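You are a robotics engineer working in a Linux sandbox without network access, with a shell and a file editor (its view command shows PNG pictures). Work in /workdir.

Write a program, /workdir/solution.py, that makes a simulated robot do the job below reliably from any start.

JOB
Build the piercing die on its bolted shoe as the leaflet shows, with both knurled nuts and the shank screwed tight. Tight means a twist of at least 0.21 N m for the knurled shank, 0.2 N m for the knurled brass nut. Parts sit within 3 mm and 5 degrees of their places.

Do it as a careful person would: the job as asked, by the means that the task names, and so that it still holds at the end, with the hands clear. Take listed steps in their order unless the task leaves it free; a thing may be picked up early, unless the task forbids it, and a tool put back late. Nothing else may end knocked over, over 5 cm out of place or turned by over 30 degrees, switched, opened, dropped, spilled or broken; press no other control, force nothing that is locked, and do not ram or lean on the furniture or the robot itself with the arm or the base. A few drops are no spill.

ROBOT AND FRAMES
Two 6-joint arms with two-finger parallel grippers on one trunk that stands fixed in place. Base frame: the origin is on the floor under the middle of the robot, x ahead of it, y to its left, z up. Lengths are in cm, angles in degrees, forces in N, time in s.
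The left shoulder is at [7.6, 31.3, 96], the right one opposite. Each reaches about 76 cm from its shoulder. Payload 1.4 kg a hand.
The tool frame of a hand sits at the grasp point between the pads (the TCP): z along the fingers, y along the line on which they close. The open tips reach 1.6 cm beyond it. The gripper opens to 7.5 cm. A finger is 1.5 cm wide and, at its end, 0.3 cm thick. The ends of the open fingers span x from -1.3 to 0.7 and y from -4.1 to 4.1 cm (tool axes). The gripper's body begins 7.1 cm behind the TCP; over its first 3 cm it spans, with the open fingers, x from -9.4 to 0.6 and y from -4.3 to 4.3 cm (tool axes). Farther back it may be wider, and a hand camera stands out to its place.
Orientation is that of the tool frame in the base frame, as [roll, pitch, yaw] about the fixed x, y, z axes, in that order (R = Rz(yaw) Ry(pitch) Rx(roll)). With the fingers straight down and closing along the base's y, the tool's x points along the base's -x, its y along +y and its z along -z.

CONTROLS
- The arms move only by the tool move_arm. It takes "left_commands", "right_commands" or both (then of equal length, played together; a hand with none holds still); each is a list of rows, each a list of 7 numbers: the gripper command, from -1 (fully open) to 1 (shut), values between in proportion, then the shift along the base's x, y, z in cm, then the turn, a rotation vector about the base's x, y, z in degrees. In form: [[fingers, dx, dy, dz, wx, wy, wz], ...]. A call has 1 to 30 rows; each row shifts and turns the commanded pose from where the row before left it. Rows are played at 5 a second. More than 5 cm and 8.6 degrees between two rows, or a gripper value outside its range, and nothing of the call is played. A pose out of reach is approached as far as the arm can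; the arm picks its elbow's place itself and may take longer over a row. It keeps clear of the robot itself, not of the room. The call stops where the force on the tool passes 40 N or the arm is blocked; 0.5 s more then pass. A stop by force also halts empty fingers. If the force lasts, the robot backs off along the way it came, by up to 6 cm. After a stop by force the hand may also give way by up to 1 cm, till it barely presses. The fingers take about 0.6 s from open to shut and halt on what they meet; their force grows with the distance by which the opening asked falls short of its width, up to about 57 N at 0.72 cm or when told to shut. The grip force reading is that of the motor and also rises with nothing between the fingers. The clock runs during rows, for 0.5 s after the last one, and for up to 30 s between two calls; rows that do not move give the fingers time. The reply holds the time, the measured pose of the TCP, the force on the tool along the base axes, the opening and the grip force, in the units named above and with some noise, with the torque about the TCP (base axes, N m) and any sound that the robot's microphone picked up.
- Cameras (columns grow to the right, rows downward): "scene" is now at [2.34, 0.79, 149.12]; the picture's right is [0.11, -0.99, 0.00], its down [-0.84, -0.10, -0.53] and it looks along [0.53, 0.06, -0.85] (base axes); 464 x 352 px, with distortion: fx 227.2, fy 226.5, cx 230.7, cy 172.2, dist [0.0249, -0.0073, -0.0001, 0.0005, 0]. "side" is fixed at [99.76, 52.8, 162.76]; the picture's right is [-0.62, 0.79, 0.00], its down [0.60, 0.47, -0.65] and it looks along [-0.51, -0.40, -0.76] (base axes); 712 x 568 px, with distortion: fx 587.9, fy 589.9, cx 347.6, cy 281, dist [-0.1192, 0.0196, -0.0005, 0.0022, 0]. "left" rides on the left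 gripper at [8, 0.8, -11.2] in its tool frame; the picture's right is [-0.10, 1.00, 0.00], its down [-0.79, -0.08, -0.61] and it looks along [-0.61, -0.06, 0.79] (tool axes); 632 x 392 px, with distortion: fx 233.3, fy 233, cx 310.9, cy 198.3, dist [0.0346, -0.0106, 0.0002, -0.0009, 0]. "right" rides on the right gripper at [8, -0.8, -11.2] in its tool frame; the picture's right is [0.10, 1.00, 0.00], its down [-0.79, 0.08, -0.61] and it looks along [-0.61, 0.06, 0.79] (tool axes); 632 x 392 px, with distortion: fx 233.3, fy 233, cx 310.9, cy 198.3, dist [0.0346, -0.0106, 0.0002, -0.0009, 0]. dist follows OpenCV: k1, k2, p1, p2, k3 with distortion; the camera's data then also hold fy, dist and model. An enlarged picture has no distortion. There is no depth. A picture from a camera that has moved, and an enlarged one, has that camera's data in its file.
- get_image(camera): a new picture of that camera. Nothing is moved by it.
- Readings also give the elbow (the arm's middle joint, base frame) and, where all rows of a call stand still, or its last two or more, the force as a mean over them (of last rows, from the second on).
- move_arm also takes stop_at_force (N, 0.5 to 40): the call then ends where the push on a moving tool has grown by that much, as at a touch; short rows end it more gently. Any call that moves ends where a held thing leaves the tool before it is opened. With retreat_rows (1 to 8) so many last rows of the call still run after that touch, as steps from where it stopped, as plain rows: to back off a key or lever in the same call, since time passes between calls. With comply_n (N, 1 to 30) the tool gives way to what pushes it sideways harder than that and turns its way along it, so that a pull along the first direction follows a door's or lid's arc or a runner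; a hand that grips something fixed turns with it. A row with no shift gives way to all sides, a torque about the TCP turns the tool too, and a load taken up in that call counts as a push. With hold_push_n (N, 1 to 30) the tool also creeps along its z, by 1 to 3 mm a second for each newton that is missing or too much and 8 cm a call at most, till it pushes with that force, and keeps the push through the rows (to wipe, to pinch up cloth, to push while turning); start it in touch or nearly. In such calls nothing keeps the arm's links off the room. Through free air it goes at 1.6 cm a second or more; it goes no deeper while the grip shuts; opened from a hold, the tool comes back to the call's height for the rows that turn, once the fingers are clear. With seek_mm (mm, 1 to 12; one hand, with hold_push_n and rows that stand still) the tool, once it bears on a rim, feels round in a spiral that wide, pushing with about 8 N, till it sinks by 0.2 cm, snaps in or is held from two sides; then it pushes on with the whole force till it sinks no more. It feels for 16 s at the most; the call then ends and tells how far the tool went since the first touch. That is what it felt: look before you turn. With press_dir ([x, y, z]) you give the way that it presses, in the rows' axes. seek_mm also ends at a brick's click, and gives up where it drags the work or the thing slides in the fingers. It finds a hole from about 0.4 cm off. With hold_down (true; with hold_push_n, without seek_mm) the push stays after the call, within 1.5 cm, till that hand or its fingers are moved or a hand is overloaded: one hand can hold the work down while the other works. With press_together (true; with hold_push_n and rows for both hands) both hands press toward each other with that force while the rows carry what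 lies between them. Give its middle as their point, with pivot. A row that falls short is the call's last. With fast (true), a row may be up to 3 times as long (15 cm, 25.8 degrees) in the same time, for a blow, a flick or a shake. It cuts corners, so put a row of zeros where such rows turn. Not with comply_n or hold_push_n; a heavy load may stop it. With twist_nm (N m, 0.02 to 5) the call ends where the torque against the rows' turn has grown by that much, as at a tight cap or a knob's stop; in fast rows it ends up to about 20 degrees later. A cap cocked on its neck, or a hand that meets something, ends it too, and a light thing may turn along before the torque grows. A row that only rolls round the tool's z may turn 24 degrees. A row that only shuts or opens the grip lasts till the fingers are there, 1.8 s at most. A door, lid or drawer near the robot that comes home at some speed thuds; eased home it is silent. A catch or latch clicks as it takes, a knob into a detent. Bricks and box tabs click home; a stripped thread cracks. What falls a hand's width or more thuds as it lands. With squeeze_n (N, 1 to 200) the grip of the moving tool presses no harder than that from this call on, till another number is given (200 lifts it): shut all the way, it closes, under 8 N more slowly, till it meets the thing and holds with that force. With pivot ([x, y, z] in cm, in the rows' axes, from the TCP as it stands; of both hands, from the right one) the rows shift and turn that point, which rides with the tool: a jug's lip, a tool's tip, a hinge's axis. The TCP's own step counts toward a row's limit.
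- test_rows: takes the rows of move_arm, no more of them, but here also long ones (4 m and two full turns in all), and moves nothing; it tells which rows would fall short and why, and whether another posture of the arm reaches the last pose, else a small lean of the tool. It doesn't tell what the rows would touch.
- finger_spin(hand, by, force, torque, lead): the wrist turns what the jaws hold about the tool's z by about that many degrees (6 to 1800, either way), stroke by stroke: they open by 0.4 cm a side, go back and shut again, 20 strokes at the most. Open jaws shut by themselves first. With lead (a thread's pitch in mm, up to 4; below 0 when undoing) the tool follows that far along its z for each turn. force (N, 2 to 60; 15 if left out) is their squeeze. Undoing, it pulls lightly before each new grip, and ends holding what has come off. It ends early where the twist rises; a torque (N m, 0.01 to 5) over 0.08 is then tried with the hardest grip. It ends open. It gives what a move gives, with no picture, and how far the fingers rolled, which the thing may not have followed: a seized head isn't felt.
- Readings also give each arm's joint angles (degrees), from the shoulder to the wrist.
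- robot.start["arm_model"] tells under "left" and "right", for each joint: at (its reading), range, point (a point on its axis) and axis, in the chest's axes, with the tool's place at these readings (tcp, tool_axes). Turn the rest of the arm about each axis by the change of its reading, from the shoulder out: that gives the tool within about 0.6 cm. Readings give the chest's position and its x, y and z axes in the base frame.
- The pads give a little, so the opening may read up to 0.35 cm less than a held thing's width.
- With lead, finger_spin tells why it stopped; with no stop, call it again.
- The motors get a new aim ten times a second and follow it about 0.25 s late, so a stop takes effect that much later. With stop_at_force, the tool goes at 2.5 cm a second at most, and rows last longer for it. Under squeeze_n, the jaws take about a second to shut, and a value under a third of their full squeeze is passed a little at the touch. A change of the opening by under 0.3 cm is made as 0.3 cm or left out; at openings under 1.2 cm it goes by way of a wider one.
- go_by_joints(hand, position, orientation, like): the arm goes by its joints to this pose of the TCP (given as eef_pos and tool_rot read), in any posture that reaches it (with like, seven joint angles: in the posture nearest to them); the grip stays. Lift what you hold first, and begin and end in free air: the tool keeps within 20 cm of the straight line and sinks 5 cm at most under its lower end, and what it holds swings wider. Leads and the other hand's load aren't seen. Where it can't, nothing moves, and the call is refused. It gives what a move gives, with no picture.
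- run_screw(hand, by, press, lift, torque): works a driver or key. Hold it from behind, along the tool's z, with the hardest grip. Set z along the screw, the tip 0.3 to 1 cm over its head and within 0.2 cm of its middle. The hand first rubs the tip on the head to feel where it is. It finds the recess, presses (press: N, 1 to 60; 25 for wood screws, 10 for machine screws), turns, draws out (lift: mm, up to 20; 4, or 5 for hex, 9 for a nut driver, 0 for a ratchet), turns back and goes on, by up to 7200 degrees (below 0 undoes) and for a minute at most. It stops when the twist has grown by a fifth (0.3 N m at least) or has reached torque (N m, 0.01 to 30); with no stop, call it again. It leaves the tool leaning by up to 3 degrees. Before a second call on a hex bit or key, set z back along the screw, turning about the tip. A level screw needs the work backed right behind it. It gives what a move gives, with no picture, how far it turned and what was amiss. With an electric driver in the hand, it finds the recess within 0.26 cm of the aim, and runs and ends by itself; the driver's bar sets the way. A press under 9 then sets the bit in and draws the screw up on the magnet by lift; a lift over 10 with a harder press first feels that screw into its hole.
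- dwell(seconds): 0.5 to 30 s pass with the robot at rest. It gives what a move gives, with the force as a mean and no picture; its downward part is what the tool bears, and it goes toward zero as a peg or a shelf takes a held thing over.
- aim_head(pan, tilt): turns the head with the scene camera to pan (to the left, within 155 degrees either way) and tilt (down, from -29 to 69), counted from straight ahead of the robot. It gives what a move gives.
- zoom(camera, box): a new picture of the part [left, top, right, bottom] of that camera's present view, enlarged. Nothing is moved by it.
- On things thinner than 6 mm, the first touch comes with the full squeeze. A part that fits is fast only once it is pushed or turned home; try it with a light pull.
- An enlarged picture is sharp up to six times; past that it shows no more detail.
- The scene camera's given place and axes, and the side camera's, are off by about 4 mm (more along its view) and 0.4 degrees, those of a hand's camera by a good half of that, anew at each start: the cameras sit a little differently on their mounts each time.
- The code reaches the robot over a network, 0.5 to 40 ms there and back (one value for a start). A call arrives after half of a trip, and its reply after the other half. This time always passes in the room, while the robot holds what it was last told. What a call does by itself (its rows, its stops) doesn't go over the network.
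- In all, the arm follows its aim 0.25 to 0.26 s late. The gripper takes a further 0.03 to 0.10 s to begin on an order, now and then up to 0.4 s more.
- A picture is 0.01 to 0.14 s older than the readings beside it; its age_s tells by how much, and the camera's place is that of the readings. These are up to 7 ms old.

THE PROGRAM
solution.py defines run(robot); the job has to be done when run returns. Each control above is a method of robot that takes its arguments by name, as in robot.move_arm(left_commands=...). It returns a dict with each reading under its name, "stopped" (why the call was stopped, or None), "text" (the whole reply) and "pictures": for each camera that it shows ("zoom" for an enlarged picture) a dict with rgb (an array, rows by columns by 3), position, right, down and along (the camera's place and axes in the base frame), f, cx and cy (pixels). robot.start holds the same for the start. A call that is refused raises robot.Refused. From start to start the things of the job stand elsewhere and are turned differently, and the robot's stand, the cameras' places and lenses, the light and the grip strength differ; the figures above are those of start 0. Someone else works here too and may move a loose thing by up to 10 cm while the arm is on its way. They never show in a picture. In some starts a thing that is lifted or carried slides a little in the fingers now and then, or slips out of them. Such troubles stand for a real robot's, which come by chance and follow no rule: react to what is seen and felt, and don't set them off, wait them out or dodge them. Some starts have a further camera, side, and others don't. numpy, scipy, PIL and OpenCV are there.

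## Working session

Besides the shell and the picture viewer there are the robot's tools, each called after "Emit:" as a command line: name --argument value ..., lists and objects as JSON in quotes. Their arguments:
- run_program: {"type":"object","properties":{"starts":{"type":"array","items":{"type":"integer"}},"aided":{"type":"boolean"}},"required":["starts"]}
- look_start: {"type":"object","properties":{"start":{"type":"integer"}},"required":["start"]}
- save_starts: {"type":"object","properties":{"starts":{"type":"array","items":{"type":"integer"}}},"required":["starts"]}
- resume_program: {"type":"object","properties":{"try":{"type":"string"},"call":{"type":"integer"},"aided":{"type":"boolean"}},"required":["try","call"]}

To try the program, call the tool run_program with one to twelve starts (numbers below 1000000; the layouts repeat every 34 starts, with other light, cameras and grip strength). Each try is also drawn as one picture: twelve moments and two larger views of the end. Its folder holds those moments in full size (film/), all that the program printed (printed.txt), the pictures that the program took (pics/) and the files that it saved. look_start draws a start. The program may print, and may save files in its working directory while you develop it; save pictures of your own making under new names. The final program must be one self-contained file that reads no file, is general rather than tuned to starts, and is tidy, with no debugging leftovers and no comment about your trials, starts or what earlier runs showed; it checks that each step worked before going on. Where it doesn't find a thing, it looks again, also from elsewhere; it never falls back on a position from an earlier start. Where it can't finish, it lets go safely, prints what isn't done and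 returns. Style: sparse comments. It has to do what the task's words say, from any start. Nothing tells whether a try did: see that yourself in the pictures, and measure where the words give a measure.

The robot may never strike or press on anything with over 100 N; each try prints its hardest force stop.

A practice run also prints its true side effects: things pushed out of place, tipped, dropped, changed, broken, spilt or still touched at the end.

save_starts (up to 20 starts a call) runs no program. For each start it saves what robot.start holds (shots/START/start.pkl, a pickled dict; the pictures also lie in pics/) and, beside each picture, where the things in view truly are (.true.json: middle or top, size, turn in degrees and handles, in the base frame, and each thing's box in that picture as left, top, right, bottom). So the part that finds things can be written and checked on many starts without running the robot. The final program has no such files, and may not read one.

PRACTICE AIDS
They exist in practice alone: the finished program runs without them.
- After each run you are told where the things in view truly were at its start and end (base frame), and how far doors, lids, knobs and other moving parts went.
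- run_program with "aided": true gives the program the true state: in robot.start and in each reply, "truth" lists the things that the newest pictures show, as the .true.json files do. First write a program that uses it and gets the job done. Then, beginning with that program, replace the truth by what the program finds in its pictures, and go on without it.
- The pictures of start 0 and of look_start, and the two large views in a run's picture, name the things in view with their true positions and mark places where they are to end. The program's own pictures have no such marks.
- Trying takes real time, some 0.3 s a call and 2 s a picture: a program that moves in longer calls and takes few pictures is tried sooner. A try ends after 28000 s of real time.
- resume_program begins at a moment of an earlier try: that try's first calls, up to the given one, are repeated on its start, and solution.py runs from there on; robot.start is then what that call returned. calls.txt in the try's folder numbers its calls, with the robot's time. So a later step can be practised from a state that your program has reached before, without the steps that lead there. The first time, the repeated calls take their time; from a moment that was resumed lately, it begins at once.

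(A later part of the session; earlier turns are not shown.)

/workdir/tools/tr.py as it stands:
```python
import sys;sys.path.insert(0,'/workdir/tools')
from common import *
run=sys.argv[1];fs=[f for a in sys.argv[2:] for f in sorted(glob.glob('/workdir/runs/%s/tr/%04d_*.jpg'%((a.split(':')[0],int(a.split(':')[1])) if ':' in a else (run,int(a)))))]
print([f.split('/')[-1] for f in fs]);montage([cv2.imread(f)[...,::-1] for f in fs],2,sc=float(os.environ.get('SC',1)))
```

```bash
cd /workdir; grep -v "   move" runs/015_start2/log.txt | awk '$1>=150 && $1<=250 || !/^[0-9]/' | cut -c1-200 | head -70; ls runs/015_start2/tr | awk -F_ '$1>=150 && $1<=235' | grep jpg | tr '\n' ' '
```

```text
151 161   steered [ -0.02   0.01   0.02   1.34   0.86 -10.12] 2.0
153 161   seat look 0.86 0.87 0.81 held [ 0.01 -0.   -0.01 -0.07  0.05 -0.  ] hand [-0.   -0.01 -0.01 -0.07 -0.02  0.04]
153 161   hover [ -0.01  -0.02  -0.01   1.2    0.87 -10.08] 1.9
154 162   steered [ -0.01  -0.02   0.03   1.2    0.85 -10.16] 1.9
156 162   seat look 0.86 0.87 0.80 held [-0.01  0.    0.01 -0.04  0.   -0.  ] hand [-0.    0.03 -0.03  0.07 -0.03 -0.04]
156 162   hover [ -0.01   0.02   0.01   1.24   0.83 -10.2 ] 2.0
158 164   steered [ 0.02 -0.02  0.04  1.18  0.75 -9.71] 1.8
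159 166   dipped [-0.1   0.08 -0.43  1.39  1.38 -9.72]
160 167   dipped [-0.15  0.12 -1.1   1.58  1.69 -9.72]
162 168   check pin 0.86 [-0.03  0.01  0.01 -0.01 -0.31 -0.  ] hand [ 0.   -0.05 -0.01 -0.09  0.09 -0.01]
162 168 checkpoint {'move_arm': (91, 508), 'zoom': (69, 137), 'aim_head': (1, 5), 'get_image': (1, 1)} cpu 25
162 168 checkpoint {'move_arm': (91, 508), 'zoom': (69, 137), 'aim_head': (1, 5), 'get_image': (1, 1)} cpu 25
162 168 SPACER -4 left cost 1.5 tilt -5 elbow 56/61 [50.96 45.46 74.  ] [-0. -0.  1.] final
163 171    >> move_arm stopped in row 6 (left hand): the force on the tool passed its limit at 40 N (the readings are from after the stop); the commanded pose is now the measured one | left joints all
spacer: the arm was stopped on its way
163 171 TROUBLE 
164 172    >> move_arm stopped in row 5 (left hand): the force on the tool passed its limit at 40 N (the readings are from after the stop); the commanded pose is now the measured one | left joints all
184 179 survey for []
184 179 SPACER -4 left cost 1.5 tilt -5 elbow 56/60 [50.95 45.46 74.  ] [-0. -0.  1.] final
186 185   look spacer 0.82 body [-0.5  -0.4  -0.    0.02  0.01 -0.  ] hand [ 0.26  0.14  0.23 -0.08 -0.07  0.01]
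188 186   look spacer 0.05 body [-0. -0. -0.  0. -0. -0.] hand [ 0.    0.04  0.    0.    0.   -0.  ]
188 186   look spacer 0.07 body [-0.01  0.02  0.    0.    0.01 -0.26] hand [ 0.05 -0.05 -0.   -0.01 -0.03  0.01]
188 186   look spacer 0.06 body [0.   0.01 0.   0.   0.   0.23] hand [-0.01 -0.03 -0.   -0.01 -0.   -0.01]
188 186   look spacer 0.06 body [-0.03 -0.01 -0.   -0.   -0.   -0.26] hand [ 0.09  0.02  0.    0.01  0.   -0.  ]
spacer: the spacer is not where it was
188 186 TROUBLE 
208 192 survey for ['spacer']
208 192   found spacer 1.02 [54.96 49.46 74.  ] [-0. -0.  1.]
208 192 SPACER -4 left cost 1.7 tilt -5 elbow 54/60 [54.96 49.46 74.  ] [-0. -0.  1.] final
210 198   look spacer 0.78 body [-0.12 -0.19  0.    0.04  0.    0.  ] hand [ 0.05  0.08 -0.26 -0.2  -0.    0.01]
211 199    >> move_arm None | left hand out of reach, approached as far as the arm can: row 1 (row 1: joint 4 at its end (1 is at the shoulder); short by 0.8 cm and 0.0 degrees) / left joints allow a 
212 199   look spacer 0.75 body [ 0.02  0.02 -0.    0.02  0.03 -0.  ] hand [-0.27 -0.16  0.04 -0.14 -0.11 -0.01]
218 204   before grip [-1.56 -0.85  0.19 -0.86  4.63  0.03]
219 205   gripped 2.06 51.1 [-3.07 -1.68  0.27 -2.66  7.98 -0.05]
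220 207    >> move_arm stopped in row 4 (left hand): the held thing left the tool; the commanded pose is now the measured one | left joints allow a turn about the tool's z of: [30.0, -20.0] / stops so
spacer: the spacer slipped out of the fingers
220 207 TROUBLE 
240 212 survey for ['spacer']
240 212   found spacer 1.01 [51.83 47.1  74.  ] [-0.  0.  1.]
240 212 SPACER -4 left cost 3.0 tilt 20 elbow 69/64 [51.83 47.1  74.  ] [-0.  0.  1.] final
242 219   look spacer 0.84 body [-0.46 -0.15 -0.    0.03  0.01 -0.  ] hand [ 0.2   0.06  0.14 -0.16 -0.07 -0.01]
244 220   look spacer 0.78 body [ 0.   -0.    0.01  0.02  0.01  0.  ] hand [-0.05  0.01 -0.1  -0.1  -0.04  0.  ]
248 223   before grip [-0.02 -0.06  0.08  0.73 -0.25  0.04]
249 225   gripped 2.06 50.8 [-0.2  -0.16 -0.03  0.54  0.03  0.03]
shank: the fingers came off the knurl
shank: the fingers came off the knurl
The die is built, with both nuts and the shank tight.
0153_seat.jpg 0153_seat_.jpg 0156_seat.jpg 0156_seat_.jpg 0162_check.jpg 0184_survey.jpg 0186_look.jpg 0188_look.jpg 0188_look_.jpg 0188_look__.jpg 0188_look___.jpg 0208_survey.jpg 0210_look.jpg 0212_look.jpg 
```

```bash
cd /workdir; sed -n 196,240p runs/015_start2/log.txt | cut -c1-220; cat /tmp/a.py; SC=1 python3 tools/tr.py 015_start2 162 186 188 210 212
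```

```text
161 168       move [ 0 -1 -1  1  0  0] lag [-0.03 -0.23 -0.25  0.03 -0.04 -0.  ] bias [-0.11  0.16  0.15  0.04 -0.07  0.09] play [0.19 1.1  0.32 0.23 0.43 0.42] e 56 
162 168   check pin 0.86 [-0.03  0.01  0.01 -0.01 -0.31 -0.  ] hand [ 0.   -0.05 -0.01 -0.09  0.09 -0.01]
162 168 checkpoint {'move_arm': (91, 508), 'zoom': (69, 137), 'aim_head': (1, 5), 'get_image': (1, 1)} cpu 25
162 168 checkpoint {'move_arm': (91, 508), 'zoom': (69, 137), 'aim_head': (1, 5), 'get_image': (1, 1)} cpu 25
162 168 SPACER -4 left cost 1.5 tilt -5 elbow 56/61 [50.96 45.46 74.  ] [-0. -0.  1.] final
163 171    >> move_arm stopped in row 6 (left hand): the force on the tool passed its limit at 40 N (the readings are from after the stop); the commanded pose is now the measured one | left joints allow a turn about the 
spacer: the arm was stopped on its way
163 171 TROUBLE 
164 172    >> move_arm stopped in row 5 (left hand): the force on the tool passed its limit at 40 N (the readings are from after the stop); the commanded pose is now the measured one | left joints allow a turn about the 
165 178       move [ 1 -1  1 -1  1 -1] lag [ 3.18  0.87  0.71  1.16 -4.82 -2.16] bias [-2.   -0.68 -0.54 -1.1   2.    2.  ] play [0.19 1.1  0.32 0.23 0.43 0.42] e 99 
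184 179 survey for []
184 179 SPACER -4 left cost 1.5 tilt -5 elbow 56/60 [50.95 45.46 74.  ] [-0. -0.  1.] final
185 185       move [-1  1 -1 -1 -1  1] lag [-0.86 -4.76  7.71 -6.24 -2.91  1.67] bias [-1.2   2.   -2.    2.    2.    0.54] play [0.2  0.97 0.24 0.23 0.47 0.43] e 46 
186 185   look spacer 0.82 body [-0.5  -0.4  -0.    0.02  0.01 -0.  ] hand [ 0.26  0.14  0.23 -0.08 -0.07  0.01]
187 186       move [-1 -1  1 -1 -1  1] lag [-0.   -1.48  5.34 -3.92 -2.76  0.34] bias [-1.19  2.   -2.    2.    2.    0.33] play [0.2  1.01 0.28 0.23 0.49 0.43] e 55 
188 186   look spacer 0.05 body [-0. -0. -0.  0. -0. -0.] hand [ 0.    0.04  0.    0.    0.   -0.  ]
188 186   look spacer 0.07 body [-0.01  0.02  0.    0.    0.01 -0.26] hand [ 0.05 -0.05 -0.   -0.01 -0.03  0.01]
188 186   look spacer 0.06 body [0.   0.01 0.   0.   0.   0.23] hand [-0.01 -0.03 -0.   -0.01 -0.   -0.01]
188 186   look spacer 0.06 body [-0.03 -0.01 -0.   -0.   -0.   -0.26] hand [ 0.09  0.02  0.    0.01  0.   -0.  ]
spacer: the spacer is not where it was
188 186 TROUBLE 
189 191       move [ 1 -1  1  1  1 -1] lag [ 1.99  2.62 -1.76  4.38 -2.99 -1.9 ] bias [-2.    0.13 -0.88 -1.41  2.    1.98] play [0.21 0.98 0.27 0.31 0.44 0.45] e 102 
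208 192 survey for ['spacer']
208 192   found spacer 1.02 [54.96 49.46 74.  ] [-0. -0.  1.]
208 192 SPACER -4 left cost 1.7 tilt -5 elbow 54/60 [54.96 49.46 74.  ] [-0. -0.  1.] final
209 198       move [-1  1 -1 -1 -1  1] lag [ -1.53  -9.88  17.63 -15.07  -0.71   3.08] bias [-0.58  2.   -2.    2.    2.   -0.7 ] play [0.22 0.78 0.17 0.41 0.45 0.48] e 34 
210 198   look spacer 0.78 body [-0.12 -0.19  0.    0.04  0.    0.  ] hand [ 0.05  0.08 -0.26 -0.2  -0.    0.01]
211 199    >> move_arm None | left hand out of reach, approached as far as the arm can: row 1 (row 1: joint 4 at its end (1 is at the shoulder); short by 0.8 cm and 0.0 degrees) / left joints allow a turn about the tool'
211 199       move [-1 -1  1 -1 -1  1] lag [ -1.66 -19.    40.08 -22.63  -0.52   2.82] bias [ 1.07  2.   -2.    2.    2.   -2.  ] play [0.22 0.8  0.18 0.42 0.45 0.48] e 14 
212 199   look spacer 0.75 body [ 0.02  0.02 -0.    0.02  0.03 -0.  ] hand [-0.27 -0.16  0.04 -0.14 -0.11 -0.01]
213 200       move [-1  0  1  1  0 -1] lag [ 1.48  4.88 -4.73  3.62  2.44 -1.36] bias [ 0.06  0.1  -0.93  0.73  0.53 -1.19] play [0.22 0.79 0.18 0.43 0.45 0.53] e 21 [ 0 -1  0  0 -1  0]
214 201       move [ 1  0  1 -1  1 -1] lag [ 0.42 -1.78 -0.97 -1.47  0.84 -1.14] bias [-0.18  0.98 -0.58  1.44  0.13 -0.66] play [0.24 0.78 0.18 0.43 0.5  0.55] e 26 [0 1 0 0 0 0]
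215 202       move [ 1 -1  1 -1  1  1] lag [-0.14 -0.47  1.5  -6.51  0.59 -0.72] bias [-0.18  0.98 -0.58  1.44  0.13 -0.66] play [0.24 0.78 0.18 0.43 0.5  0.55] e 52 
216 203       move [-1  0  0 -1  1 -1] lag [-0.13 -0.19 -0.15 -4.12  0.7  -0.44] bias [-0.06  0.98 -0.58  2.   -0.46 -0.29] play [0.24 0.78 0.18 0.44 0.51 0.55] e 52 
217 204       move [ 1  0  0 -1 -1 -1] lag [ 0.05 -0.    0.63 -4.06  0.43 -0.24] bias [-0.08  0.98 -1.05  2.   -0.67 -0.17] play [0.25 0.78 0.17 0.44 0.48 0.55] e 51 [ 0  0 -1  0  0  0]
218 204       move [-1  0  0 -1  1  0] lag [-0.18  0.24 -0.68 -3.72  0.01 -0.92] bias [-0.01  0.98 -0.75  2.   -0.67  0.18] play [0.25 0.78 0.17 0.45 0.48 0.5 ] e 52 [0 0 1 0 0 1]
218 204   before grip [-1.56 -0.85  0.19 -0.86  4.63  0.03]
219 205   gripped 2.06 51.1 [-3.07 -1.68  0.27 -2.66  7.98 -0.05]
220 207    >> move_arm stopped in row 4 (left hand): the held thing left the tool; the commanded pose is now the measured one | left joints allow a turn about the tool's z of: [30.0, -20.0] / stops so far: 2, the hardest
spacer: the spacer slipped out of the fingers
220 207 TROUBLE 
221 210       move [ 1 -1  1  1  1 -1] lag [ 0.25  1.35 -0.67  2.12 -0.81 -0.13] bias [-0.26 -0.32 -0.13 -0.05  0.13  0.31] play [0.25 0.78 0.17 0.45 0.48 0.5 ] e 101 
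240 212 survey for ['spacer']
240 212   found spacer 1.01 [51.83 47.1  74.  ] [-0.  0.  1.]
240 212 SPACER -4 left cost 3.0 tilt 20 elbow 69/64 [51.83 47.1  74.  ] [-0.  0.  1.] final
exec(open('/workdir/tools/lib.py').read())
import sys
def moves(run):
    f=open('/workdir/runs/%s/moves.pkl'%run,'rb');out=[]
    while True:
        try: out.append(pickle.load(f))
        except EOFError: return out
def meas(r,n): return frame(r[n+'_eef_pos'],Rotation.from_euler('xyz',r[n+'_tool_rot'],degrees=True).as_matrix())
def history(run):
    s=run.split('start')[1];st=pickle.load(open('/workdir/shots/%s/start.pkl'%s,'rb'))
    cmd={n:meas(st,n) for n in('left','right')};prev={n:inverse(1 if n=='left' else -1,cmd[n]) for n in cmd};ok={n:True for n in cmd};H=[]
    for name,kw,r in moves(run):
        for n in cmd:
            side=1 if n=='left' else -1
            q=inverse(side,meas(r,n));rows=kw.get(n+'_commands');aims=[inverse(side,cmd[n])]
            for row in rows or []:
                cmd[n]=frame(cmd[n][:3,3]+row[1:4],turn(row[4:])@cmd[n][:3,:3]);aims.append(inverse(side,cmd[n]))
            mine=rows or kw.get('hand')==n
            if mine and (len(kw)>1): ok[n]=False
            if mine and r['stopped'] and 'measured' in r['stopped']: cmd[n]=meas(r,n);ok[n]=True;aims[-1]=q
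            if mine: H.append(dict(n=n,t=r['t'],aims=np.array(aims),q0=prev[n],q=q,ok=ok[n],kw=kw,r=r,force=np.array(r[n+'_ft_force'])))
            prev[n]=q
    return H
if __name__=='__main__':
    np.set_printoptions(precision=2,suppress=True,linewidth=250)
    for h in history(sys.argv[1]):
        if float(sys.argv[2])<=h['t']<=float(sys.argv[3]): print('%s %.0f %2d %d'%(h['n'][0],h['t'],len(h['aims'])-1,h['ok']),'daim',h['aims'][-1]-h['aims'][0],'dq',h['q']-h['q0'],'lag',h['aims'][-1]-h['q'])
['0162_check.jpg', '0186_look.jpg', '0188_look.jpg', '0188_look_.jpg', '0188_look__.jpg', '0188_look___.jpg', '0210_look.jpg', '0212_look.jpg']
```

View /workdir/pics/m.png

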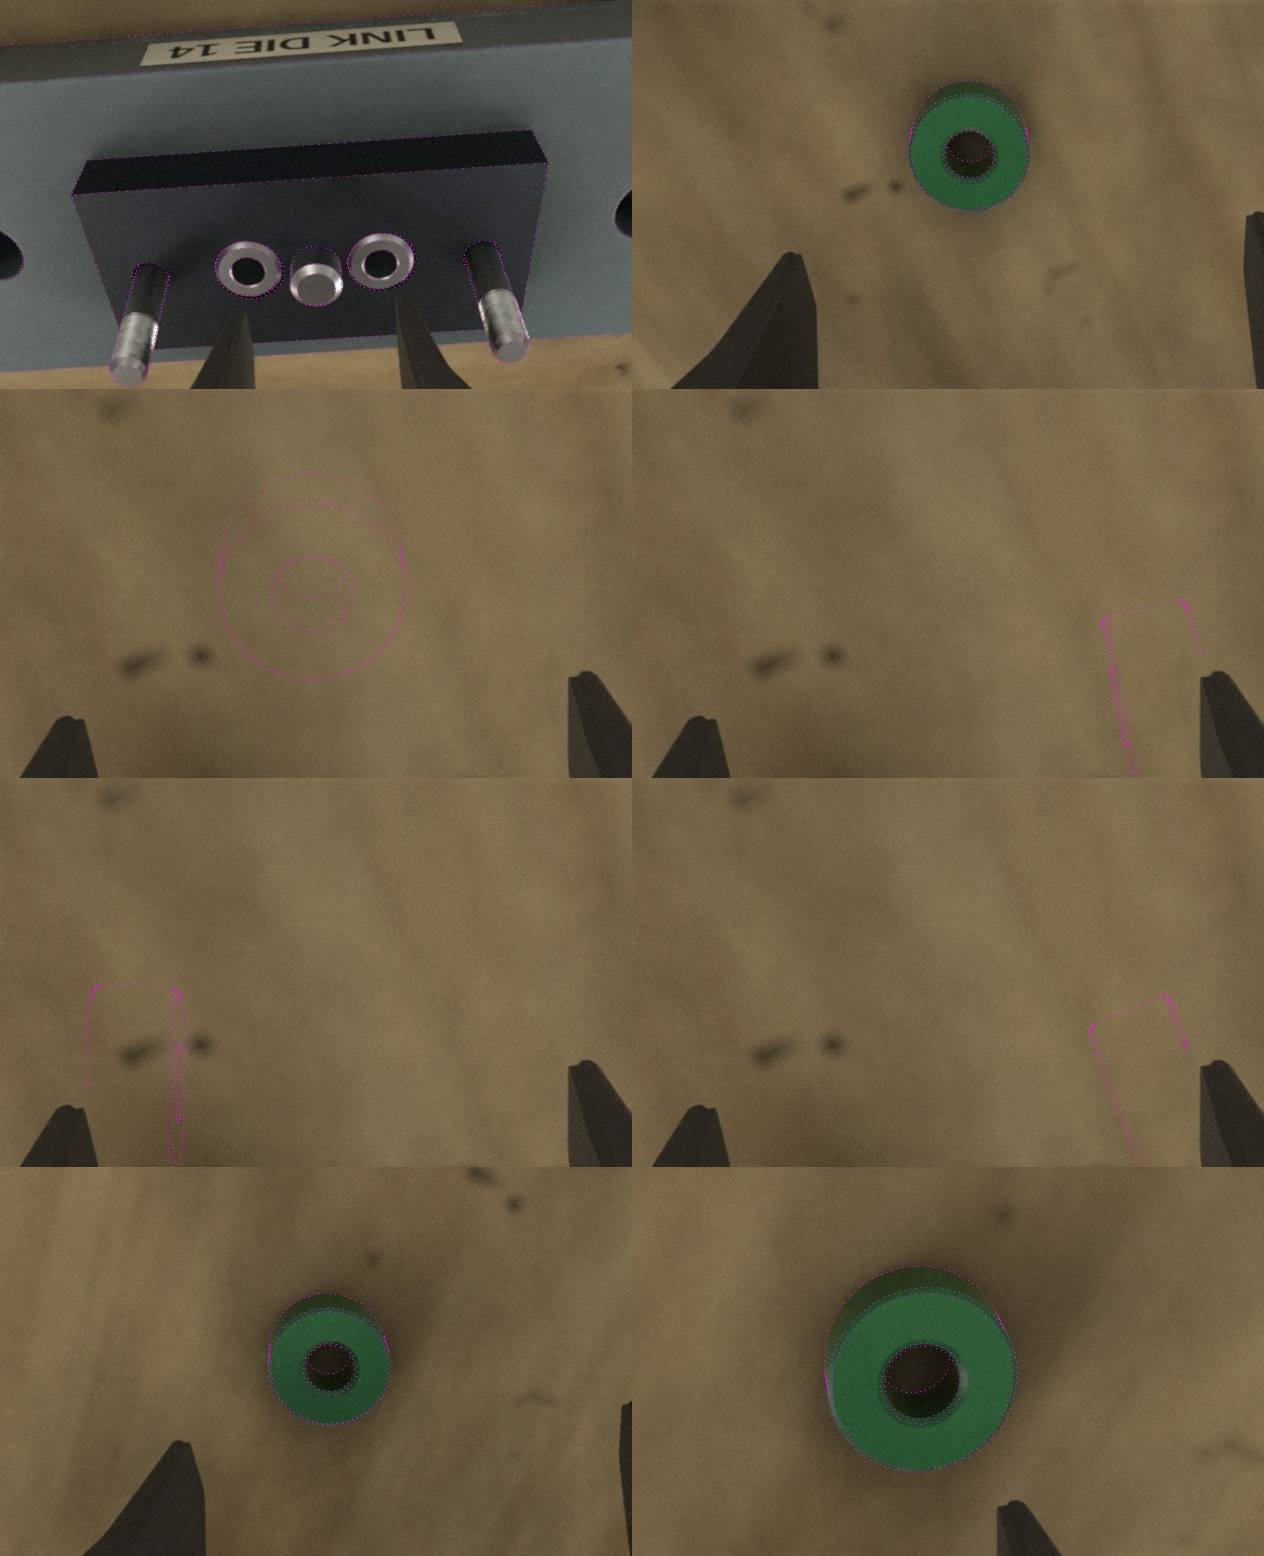

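```bash
cd /workdir; grep -v "   move\|checkpoint" runs/015_start7/log.txt | awk '/PIN/{f=1} /SPACER/{f=0} f' | cut -c1-170 | head -60
```

```text
101 119 PIN 0 left cost 1.7 tilt 10 elbow 95/72 [45.44 19.96 74.  ] [-0.  0.  1.] final
103 122   look pin 0.36 body [ 0.87 -0.87  0.   -0.    0.    0.  ] hand [-0.21  0.19 -0.19  0.06  0.02  0.01]
103 122   look pin 0.40 body [-0.02 -0.02 -0.    0.    0.   -0.  ] hand [ 0.04  0.04  0.05 -0.01 -0.02  0.  ]
103 122   look pin 0.26 body [ 0.29  0.19 -0.   -0.    0.   -0.  ] hand [-0.62 -0.37  0.14 -0.06  0.09 -0.03]
103 122   look pin 0.41 body [ 0.01 -0.06  0.   -0.   -0.01 -1.18] hand [-0.02  0.11 -0.08  0.03  0.03  0.02]
pin: the pin is not where it was
103 122 TROUBLE 
123 129 survey for ['pin']
123 129   found pin 0.40 [35.73 22.72 74.  ] [ 0. -0.  1.]
123 129 PIN 0 left cost 0.2 tilt 5 elbow 119/65 [35.73 22.72 74.  ] [ 0. -0.  1.] final
125 135   look pin 0.26 body [-0.09  0.36 -0.   -0.   -0.    0.  ] hand [ 0.05 -0.15  0.17 -0.01  0.03  0.  ]
125 135   look pin 0.32 body [ 0.01  0.    0.    0.01 -0.    0.  ] hand [-0.03 -0.   -0.04 -0.05  0.01  0.  ]
125 135   look pin 0.27 body [ 0.    0.   -0.   -0.    0.   -1.54] hand [-0.   -0.01  0.13  0.01 -0.01  0.04]
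125 135   look pin 0.27 body [ 0.03 -0.   -0.    0.   -0.   -0.  ] hand [-0.13  0.01  0.23 -0.    0.04  0.  ]
pin: the pin is not where it was
125 135 TROUBLE 
145 140 survey for ['pin']
145 140   found pin 0.30 [37.45 22.23 74.6 ] [-0.88  0.47  0.  ]
145 140 PIN 0 left cost 46.5 tilt -90 elbow 113/135 [37.45 22.23 74.6 ] [-0.88  0.47  0.  ] [33.  26.4 74.6]
147 146   look pin 0.68 body [ 0.19  0.21 -0.    0.01  0.03  8.78] hand [-0.09 -0.09  0.2  -0.07 -0.17 -0.05]
149 147   look pin 0.79 body [-0.   -0.01  0.    0.01  0.04  0.25] hand [ 0.03  0.09 -0.03 -0.06 -0.2  -0.02]
151 150   before grip [ 0.09  0.05  0.05 -0.01 -0.57 -0.07]
152 151   gripped 1.05 60.1 [ 0.04  0.09 -0.    0.11 -0.54 -0.07]
157 159   set down [-0.11  0.02 -0.14  0.04  0.54  0.04]
158 160   set down [-0.08  0.01 -0.13  0.02  0.36  0.07]
159 162 PIN 0 left cost 41.4 tilt 55 elbow 110/137 [32.91 26.41 74.6 ] [-0. -1.  0.] [30. 43. 74.]
161 168   look pin 0.47 body [ 0.03  0.04  0.    0.02 -0.   -0.37] hand [-0.01 -0.02 -0.08 -0.12  0.01  0.01]
161 168   look pin 0.35 body [-0.01  0.01  0.    0.   -0.   -0.  ] hand [ 0.03 -0.04 -0.17 -0.04  0.02  0.01]
161 168   look pin 0.33 body [ 0.05  0.01  0.   -0.   -0.01  0.  ] hand [-0.18 -0.03 -0.02  0.01  0.11  0.02]
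161 168   look pin 0.37 body [ 0.01  0.   -0.    0.    0.04 -0.18] hand [-0.03  0.01  0.09  0.01 -0.29 -0.  ]
163 170   look pin 0.62 body [-0.   -0.    0.    0.04 -0.    0.15] hand [ 0.05  0.03 -0.01 -0.18 -0.01 -0.01]
163 170   look pin 0.32 body [ 0.05  0.01 -0.    0.    0.01 -0.4 ] hand [-0.15 -0.02  0.01 -0.   -0.08  0.03]
163 170   look pin 0.26 body [ 0.07  0.14 -0.    0.    0.    4.24] hand [-0.19 -0.41  0.   -0.01  0.07 -0.07]
163 170   look pin 0.30 body [ 0.    0.01 -0.    0.04 -0.    0.  ] hand [-0.01 -0.03  0.   -0.19  0.02  0.01]
164 172   before grip [ 0.02  0.03 -0.    0.31  0.04  0.  ]
165 174   gripped 1.05 59.9 [0.03 0.01 0.   0.35 0.06 0.04]
170 184   set down [-0.16  0.01 -0.06  0.04  0.44 -0.02]
171 185 PIN 0 left cost 0.9 tilt 10 elbow 135/72 [29.83 43.01 74.  ] [0. 0. 1.] final
173 188   look pin 0.73 body [-0.02  0.1  -0.    0.03  0.02  0.  ] hand [ 0.03 -0.05  0.08 -0.22 -0.16 -0.  ]
175 189   look pin 0.71 body [ 0.   -0.   -0.    0.07  0.04  0.  ] hand [-0.03  0.04  0.01 -0.33 -0.15 -0.  ]
177 191   before grip [-0.04 -0.03 -0.04  0.11 -0.16  0.06]
178 192   gripped 1.05 60.0 [-0.06 -0.04 -0.1   0.09 -0.14  0.13]
182 197   seat look 0.81 0.83 0.88 held [ 0.03  0.13  0.01  0.39 -0.19  0.  ] hand [-0.04  0.07 -0.05  0.59 -0.09 -0.18]
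185 198   seat look 0.80 0.81 0.88 held [ 0.    0.01 -0.01 -0.08  0.18  0.  ] hand [ 0.04  0.06  0.02 -0.04  0.02  0.1 ]
185 198   hover [-0.14  0.33 -0.32  0.28  0.6  -0.06] 8.8
190 203   steered [ 0.1  -0.05  0.24 -1.11  0.58  0.93] 1.4
192 203   seat look 0.75 0.76 0.88 held [-0.   -0.01  0.02  0.07  0.01 -0.  ] hand [ 0.04 -0.02 -0.04  0.01  0.    0.02]
192 203   hover [ 0.14 -0.09  0.22 -1.03  0.59  0.95] 2.7
197 207   steered [ 0.03  0.01  0.1  -0.81  1.01  0.29] 1.5
199 207   seat look 0.78 0.79 0.87 held [ 0.    0.   -0.01 -0.01 -0.02 -0.  ] hand [-0.01 -0.02  0.03  0.01 -0.05 -0.03]
199 207   hover [ 0.02 -0.01  0.12 -0.81  0.94  0.27] 1.4
204 211   steered [ 0.08 -0.05  0.1  -1.01  0.93  0.15] 2.1
205 212   dipped [-0.01  0.07 -0.18 -0.87  1.19  0.26]
206 214   dipped [-0.04  0.08 -0.81 -1.02  1.64  0.34]
208 215   check pin 0.80 [ 0.   -0.01 -0.02  0.17 -0.08  0.  ] hand [-0.02  0.02 -0.04  0.01  0.03  0.  ]
```

```bash
cd /workdir; grep -v "   move\|checkpoint" runs/015_start4/log.txt | awk '/PUNCH/{f=1} /DISC/{f=0} f' | grep -v "hover\|seat look" | cut -c1-150 | head -120
```

```text
590 762 PUNCH -1.6 left cost 8.2 tilt -25 elbow 54/56 [60.7  34.16 74.6 ] [0.   0.01 1.  ] final
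593 775   look punch 0.84 body [-0.27  0.02 -0.    0.7   0.3   0.  ] hand [ 0.1  -0.01  0.22 -0.08 -0.05  0.  ]
595 776   look punch 0.85 body [-0.   -0.02 -0.    0.65  0.05 -0.  ] hand [ 0.01  0.18  0.05 -0.04 -0.01  0.  ]
597 778   before grip [-0.08 -0.04  0.05  0.48  0.59 -0.19]
598 779   gripped 1.14 60.2 [ 0.18  0.03  0.4   0.61  0.1  -0.19]
605 787   poor lock 0.55
610 794   steered [ 0.01  0.01 -0.08  0.95 -0.65 -1.81] 1.4
617 798   steered [ 0.2  -0.03  0.13  0.26 -0.1  -1.19] 5.7
624 804   steered [-0.28  0.11 -0.25  0.4   0.64 -1.88] 8.2
625 805   dipped [-0.35  0.11 -0.14  0.22  0.56 -1.9 ]
626 806   dipped [-0.4  -0.   -0.15 -0.17  0.79 -1.93]
628 806   probed [-0.3   0.   -0.13 -0.25  0.47 -1.86]
636 813   steered [-0.14  0.07 -0.23 -0.72 -0.44 -0.68] 3.6
643 818   steered [ 0.01 -0.01 -0.16 -0.99  0.26  1.38] 2.2
650 823   steered [ 0.12 -0.05 -0.1  -1.08  0.04  2.18] 5.4
651 824   dipped [ 0.13 -0.05 -0.06 -1.06  0.01  2.2 ]
652 826   dipped [ 0.11 -0.09 -0.06 -1.17  0.12  2.18]
654 826   probed [ 0.13 -0.1  -0.12 -1.14  0.01  2.18]
662 832   steered [-0.04  0.02  0.16 -0.87 -0.08  2.92] 2.9
667 836   steered [ 0.   -0.    0.02 -0.74  0.45  3.71] 0.9
674 841   steered [ 0.03 -0.04  0.05 -1.1  -0.76  2.05] 1.7
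675 842   dipped [-0.01 -0.02 -0.09 -1.03 -0.66  2.07]
676 844   dipped [ 0.06 -0.1  -0.13 -1.14 -0.52  2.05]
678 844   probed [ 0.   -0.07 -0.11 -1.13 -0.5   2.  ]
686 851   steered [-0.19  0.07 -0.3  -1.06  1.    4.86] 4.6
693 855   steered [ 0.03 -0.01  0.28 -1.48  0.21  4.84] 1.9
700 860   steered [ 0.01  0.    0.01 -1.27  0.85  5.48] 1.5
701 862   dipped [ 0.   -0.03 -0.11 -1.14  0.97  5.48]
702 863   dipped [ 0.04 -0.15 -0.11 -1.41  0.93  5.41]
704 863   probed [ 0.05 -0.21 -0.1  -1.45  0.84  5.48]
712 869   steered [ 0.23  0.06 -0.1  -0.44 -0.49  3.32] 8.7
719 874   steered [-0.   -0.02 -0.06 -0.61  0.36  3.8 ] 1.1
726 879   steered [ 0.23 -0.09  0.46 -0.75 -0.75  2.54] 4.6
727 880   dipped [ 0.15 -0.07 -0.08 -0.53 -0.29  2.56]
728 881   dipped [ 0.25 -0.23 -0.17 -0.87 -0.09  2.48]
730 881   probed [ 0.22 -0.3  -0.09 -1.01 -0.15  2.42]
738 888   steered [-0.09  0.05 -0.17  0.07  0.2   3.32] 2.2
745 893   steered [ 0.04 -0.03  0.07 -0.44 -0.01  4.65] 1.4
748 896   dipped [-0.04 -0.   -0.13 -0.15  0.29  4.74]
749 897   dipped [-0.   -0.05 -0.07 -0.27  0.24  4.73]
751 897   probed [-0.01  0.09 -0.06 -0.33  0.25  4.69]
759 904   steered [ 0.01  0.02 -0.08 -1.07  0.91  5.57] 1.7
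766 908   steered [ 0.01 -0.01  0.05 -1.14  0.46  5.09] 1.2
769 910   steered [-0.01  0.02 -0.   -1.03  0.13  4.3 ] 1.3
770 912   dipped [ 0.04 -0.   -0.05 -1.03 -0.01  4.31]
771 913   dipped [ 0.08 -0.12 -0.12 -1.11  0.07  4.24]
773 913   probed [ 0.08 -0.29 -0.06 -1.17  0.12  4.34]
780 920   steered [ 0.05 -0.02  0.21  0.51 -0.26  4.41] 1.0
787 924   steered [-0.    0.02  0.03  0.89 -1.7   2.11] 1.8
794 929   steered [ 0.01 -0.01 -0.03  1.22  0.31  4.98] 1.5
795 930   dipped [ 0.14 -0.13 -0.04  1.13  0.15  4.99]
796 931   dipped [ 0.25 -0.31 -0.01  0.82  0.14  4.92]
798 931   probed [ 0.23 -0.29 -0.04  0.83  0.16  5.  ]
punch: the punch did not go in
799 934 TROUBLE 
803 940   set down [-0.19 -0.17 -0.13 -0.66  0.73  0.36]
804 941   set down [-0.18 -0.16 -0.13 -0.67  0.66  0.18]
825 947 survey for []
825 947 PUNCH -1.6 right cost 5.3 tilt -20 elbow 52/60 [38.31 16.52 74.  ] [-0. -0.  1.] final
828 958   look punch 0.20 body [ 0.13  0.24 -0.   -0.03  0.33  0.  ] hand [-0.05 -0.09  0.02 -0.01 -0.03 -0.  ]
828 958   look punch 0.20 body [-0.05 -0.11  0.   -0.   -0.   -0.72] hand [ 0.18  0.36 -0.03  0.07 -0.03 -0.01]
828 958   look punch 0.29 body [ 0.07  0.05  0.    1.34 -1.41  0.  ] hand [-0.22 -0.15 -0.01 -0.15  0.18  0.01]
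828 958   look punch 0.35 body [0.01 0.02 0.   0.   0.   4.05] hand [-0.02 -0.06 -0.01 -0.01 -0.   -0.1 ]
punch: the punch is not where it was
828 958 TROUBLE 
849 969 survey for ['punch']
849 969   found punch 0.77 [37.75 15.69 74.41] [0.78 0.63 0.05]
849 969 PUNCH -1.6 left cost 8.9 tilt -30 elbow 65/60 [60.71 30.15 74.6 ] [0. 0. 1.] final
851 976   look punch 0.93 body [-0.16  0.03 -0.    1.5  -0.05 -0.  ] hand [ 0.06 -0.01  0.2  -0.15 -0.01  0.01]
853 977   look punch 0.95 body [ 0.   -0.01 -0.    0.82 -0.42  0.  ] hand [-0.03  0.05  0.02 -0.07  0.04  0.01]
857 980   before grip [0.01 0.   0.04 0.66 0.31 0.29]
858 982   gripped 1.14 60.3 [ 0.02  0.01 -0.01  0.7   0.24  0.3 ]
870 993   steered [-0.08  0.06 -0.16 -1.08  1.81  3.39] 2.7
877 998   steered [ 0.12 -0.02  0.1  -1.86 -0.68 -0.07] 3.5
884 1003   steered [ 0.06 -0.02 -0.02 -1.82  0.06  0.04] 2.7
885 1004   dipped [ 0.17 -0.07  0.16 -1.91 -0.13  0.06]
886 1005   dipped [ 0.24 -0.28  0.13 -2.35  0.2   0.06]
888 1005   probed [ 0.25 -0.2   0.18 -1.85  0.2   0.1 ]
896 1012   steered [ 0.08 -0.02  0.14 -1.44 -1.72 -3.68] 2.5
903 1017   steered [ 0.11 -0.    0.28 -1.69 -1.41 -3.27] 2.5
910 1022   steered [ 0.02 -0.03  0.13 -1.84 -0.87 -3.11] 1.8
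911 1023   dipped [-0.1   0.01 -0.42 -1.63 -0.08 -3.07]
912 1024   dipped [-0.23  0.04 -1.01 -1.46  0.53 -3.07]
913 1026   lowered [-0.1  -0.13  1.23 -0.58 -0.09 -0.26] 
914 1027   lowered [-0.08 -0.12  0.37 -0.62 -0.11 -0.09] 
915 1028   lowered [-0.2  -0.19  0.31  0.02  0.31 -0.11] 
916 1029   lowered [-0.1  -0.03  0.34 -0.33  1.07  0.05] 
917 1030   lowered [-0.07 -0.18  0.31 -2.05  0.08 -0.07] 
918 1032   lowered [-0.1  -0.27  0.25 -1.26 -1.06 -0.02] 
920 1033   check punch 0.84 [ 0.03  0.01  0.54  0.43 -0.78 -0.  ] hand [ 0.05  0.12  0.1   0.03 -0.03  0.13]
920 1033   PRESS 3.972558903216579
923 1045   check punch 0.82 [ 0.04  0.01  0.47  0.07 -0.6   0.  ] hand [-0.15  0.16 -0.09 -0.24 -0.22  0.16]
925 1048   pressed [ 0.42  0.3   0.41  0.88 -1.29  0.11]
928 1050   poor lock 0.60
928 1050   check punch 0.82 [ 0.02 -0.    0.52  0.37  0.01  0.  ] hand [ 0.21 -0.7   0.05  0.38 -0.68 -0.22]
928 1050   PRESS 3.975188746607798
930 1056   check punch 0.83 [ 0.04 -0.01  0.58  0.44 -0.2   0.  ] hand [-0.27  0.19 -0.    0.18  0.16  0.2 ]
932 1060   pressed [ 0.47  0.31  0.56  0.52 -1.02  0.13]
935 1063   check punch 0.81 [ 0.03 -0.02  0.55  0.42  0.4  -0.  ] hand [ 0.06 -0.06 -0.02 -0.03 -0.26  0.05]
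punch: the punch stands 5 mm high
935 1063 TROUBLE 
955 1072 survey for []
955 1072 PUNCH -1.6 right cost 4.8 tilt -20 elbow 58/60 [50.89 -1.35 79.84] [ 0.01 -0.01  1.  ] final
957 1079   look punch 0.82 body [ 0.07 -0.08 -0.   -0.81 -0.4   0.  ] hand [-0.02  0.03  0.04  0.09  0.04 -0.  ]
959 1080   look punch 0.82 body [-0.01  0.02  0.   -0.25 -0.15 -0.  ] hand [ 0.09 -0.18 -0.01 -0.    0.   -0.  ]
961 1083   before grip [ 0.04  0.01 -0.1  -0.02  0.01 -0.17]
962 1084   gripped 1.14 59.5 [ 0.02 -0.   -0.02 -0.1   0.29 -0.48]
972 1092   steered [ 0.   -0.   -0.03  0.79 -0.93  2.87] 1.1
979 1096   steered [-0.01  0.03 -0.    0.8   0.99 -2.42] 1.5
986 1101   steered [ 0.17  0.09  0.11  0.69  0.1  -0.32] 5.5
987 1103   dipped [ 0.18  0.13  0.08  0.63  0.3  -0.32]
988 1104   dipped [ 0.19  0.26  0.09  0.84  0.47 -0.27]
990 1104   probed [ 0.14  0.34  0.08  0.83  0.51 -0.11]
998 1111   steered [ 0.07  0.05 -0.08 -0.46 -0.53  1.37] 3.5
1005 1116   steered [-0.04 -0.   -0.24 -0.77  0.46  0.42] 1.3
1012 1121   steered [-0.06  0.01 -0.26 -0.65 -0.68  3.4 ] 1.7
1013 1122   dipped [-0.    0.04 -0.28 -0.54 -0.83  3.4 ]
1014 1123   dipped [-0.17  0.03 -1.25 -0.85 -0.05  3.47]
1015 1125   lowered [ 0.1   0.04  0.4   0.03 -0.3   0.13] 
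1016 1126   lowered [ 0.08  0.17  0.35  0.4  -0.12  0.06] 
```

```bash
cd /workdir; grep -v "   move\|checkpoint" runs/015_start4/log.txt | awk '$1>=1014 && $1<1110' | grep -v "hover\|seat look" | cut -c1-150; SC=1 python3 tools/tr.py 015_start4 751 773 920 1022 
```

```text
1014 1123   dipped [-0.17  0.03 -1.25 -0.85 -0.05  3.47]
1015 1125   lowered [ 0.1   0.04  0.4   0.03 -0.3   0.13] 
1016 1126   lowered [ 0.08  0.17  0.35  0.4  -0.12  0.06] 
1017 1127   lowered [ 0.15  0.17  0.36  1.58 -0.45  0.21] 
1018 1128   lowered [0.03 0.13 0.32 0.31 1.01 0.01] 
1019 1129   lowered [ 0.12  0.15  0.34 -0.74 -0.35 -0.07] 
1020 1130   lowered [ 0.23  0.12  0.39  0.4  -2.06  0.04] 
1022 1132   check punch 0.83 [ 0.08 -0.    0.53  0.55  0.06  0.  ] hand [-0.1  -0.08 -0.12 -0.04 -0.52 -0.23]
1022 1132   PRESS 4.289179404670893
1025 1144   check punch 0.80 [ 0.05  0.02  0.54  0.33 -0.13 -0.  ] hand [-0.12 -0.39 -0.02  0.86 -0.41 -0.08]
1027 1148   pressed [ 0.36 -0.22  0.55 -0.94 -1.34  0.03]
1030 1150   check punch 0.77 [-0.01 -0.02  0.52  0.69 -0.19 -0.  ] hand [-0.1  -0.    0.   -0.33 -0.23 -0.17]
1030 1150   PRESS 4.289179404670893
1032 1154   check punch 0.24 [ 0.    0.01  0.63 -0.13  0.12  0.  ] hand [0.11 0.33 0.06 0.16 0.19 0.13]
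1034 1158   pressed [ 0.11 -0.15  0.13 -0.62 -0.84  0.01]
1038 1161   check punch 0.85 [-0.03 -0.05  0.06  1.11 -0.33 -0.  ] hand [ 0.03  0.09  0.03 -0.38  0.19 -0.15]
1038 1161 PUNCH 1.6 left cost 8.5 tilt 55 elbow 63/71 [37.76 15.68 74.41] [0.78 0.63 0.05] final
1040 1167   look punch 0.66 body [-0.29  0.13 -0.   -0.    0.01 -2.66] hand [ 0.09 -0.04  0.24  0.   -0.01  0.02]
1042 1168   look punch 0.63 body [ 0.   -0.02 -0.   -0.    0.    1.27] hand [-0.04  0.17  0.06  0.03 -0.02 -0.08]
1042 1168   look punch 0.64 body [ 0.01 -0.03 -0.   -0.    0.01  2.04] hand [-0.02  0.06  0.07  0.02 -0.03 -0.05]
1042 1168   look punch 0.63 body [ 0.04 -0.05 -0.   -0.    0.01 -6.62] hand [-0.09  0.1   0.06  0.01 -0.02  0.13]
1042 1168   look punch 0.27 body [ 0.08  0.05 -0.   -0.7  -0.58  0.  ] hand [-0.18 -0.11  0.02  0.06  0.05 -0.01]
1046 1173   before grip [ 0.2   0.01  0.25  0.01 -0.51  0.03]
1047 1174   gripped 1.14 59.8 [-0.28  0.17  0.21  0.09  0.36 -0.05]
1057 1187   steered [-0.04 -0.01 -0.13 -0.48 -0.89 -0.59] 1.3
1064 1192   steered [ 0.02 -0.08 -0.09 -0.43 -0.86  0.23] 3.5
1067 1194   dipped [-0.03 -0.06 -0.01 -0.22 -0.84  0.09]
1068 1195   dipped [-0.1  -0.08 -0.86 -0.06 -0.23  0.14]
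1069 1197   lowered [ 0.05 -0.05  0.3  -0.22 -0.51  0.11] 
1070 1198   lowered [ 0.07 -0.1   0.07 -0.27 -0.33 -0.15] 
1072 1200   check punch 0.61 [-0.01 -0.    0.   -0.04 -0.19  0.  ] hand [-0.01 -0.07 -0.   -0.1  -0.11 -0.15]
1072 1200 DISC 0 right cost 2.0 tilt 25 elbow 114/61 [ 42.16 -49.69  74.  ] [ 0. -0.  1.] final
1075 1211   look disc 0.84 body [ 0.12 -0.13 -0.   -0.06 -0.01  0.  ] hand [-0.05  0.05  0.21  0.32  0.06  0.  ]
1077 1212   look disc 0.81 body [-0.   -0.    0.   -0.04 -0.03  0.  ] hand [ 0.02  0.04 -0.01  0.1   0.07  0.  ]
1079 1214   before grip [ 0.08 -0.05  0.03 -0.16 -0.22  0.01]
1080 1216   gripped 4.94 59.9 [ 0.03 -0.03  0.02 -0.03 -0.22 -0.01]
1092 1230   steered [-0.03 -0.02 -0.24  0.41  0.21  0.4 ] 0.8
1093 1231   dipped [-0.06 -0.04 -0.63  0.37  0.3   0.39]
1094 1232   lowered [-0.03  0.05  0.05  0.21  0.05  0.09] 
1096 1234   check disc 0.90 [-0.02 -0.02 -0.07 -0.35  0.51 -0.  ] hand [ 0.07 -0.06 -0.05  0.07  0.07 -0.08]
1096 1234 SHANK 0 right cost 7.8 tilt -50 elbow 101/73 [ 62.85 -15.64  75.69] [-0.99 -0.04 -0.1 ] final
1098 1240   look shank 0.89 body [ 0.02  0.05 -0.    0.   -0.06  0.  ] hand [-0.01 -0.01  0.13 -0.01  0.23 -0.  ]
1100 1241   look shank 0.86 body [ 0.01  0.    0.    0.   -0.03 -0.07] hand [-0.04 -0.03 -0.02 -0.01  0.07  0.  ]
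1101 1243   before grip [-0.16 -0.01  0.01 -0.02  0.16  0.03]
1102 1244   gripped 2.39 59.7 [-0.17 -0.01 -0.   -0.04  0.23  0.03]
['0751_seat.jpg', '0751_seat_.jpg', '0773_seat.jpg', '0773_seat_.jpg', '0920_check.jpg', '1022_check.jpg']
```

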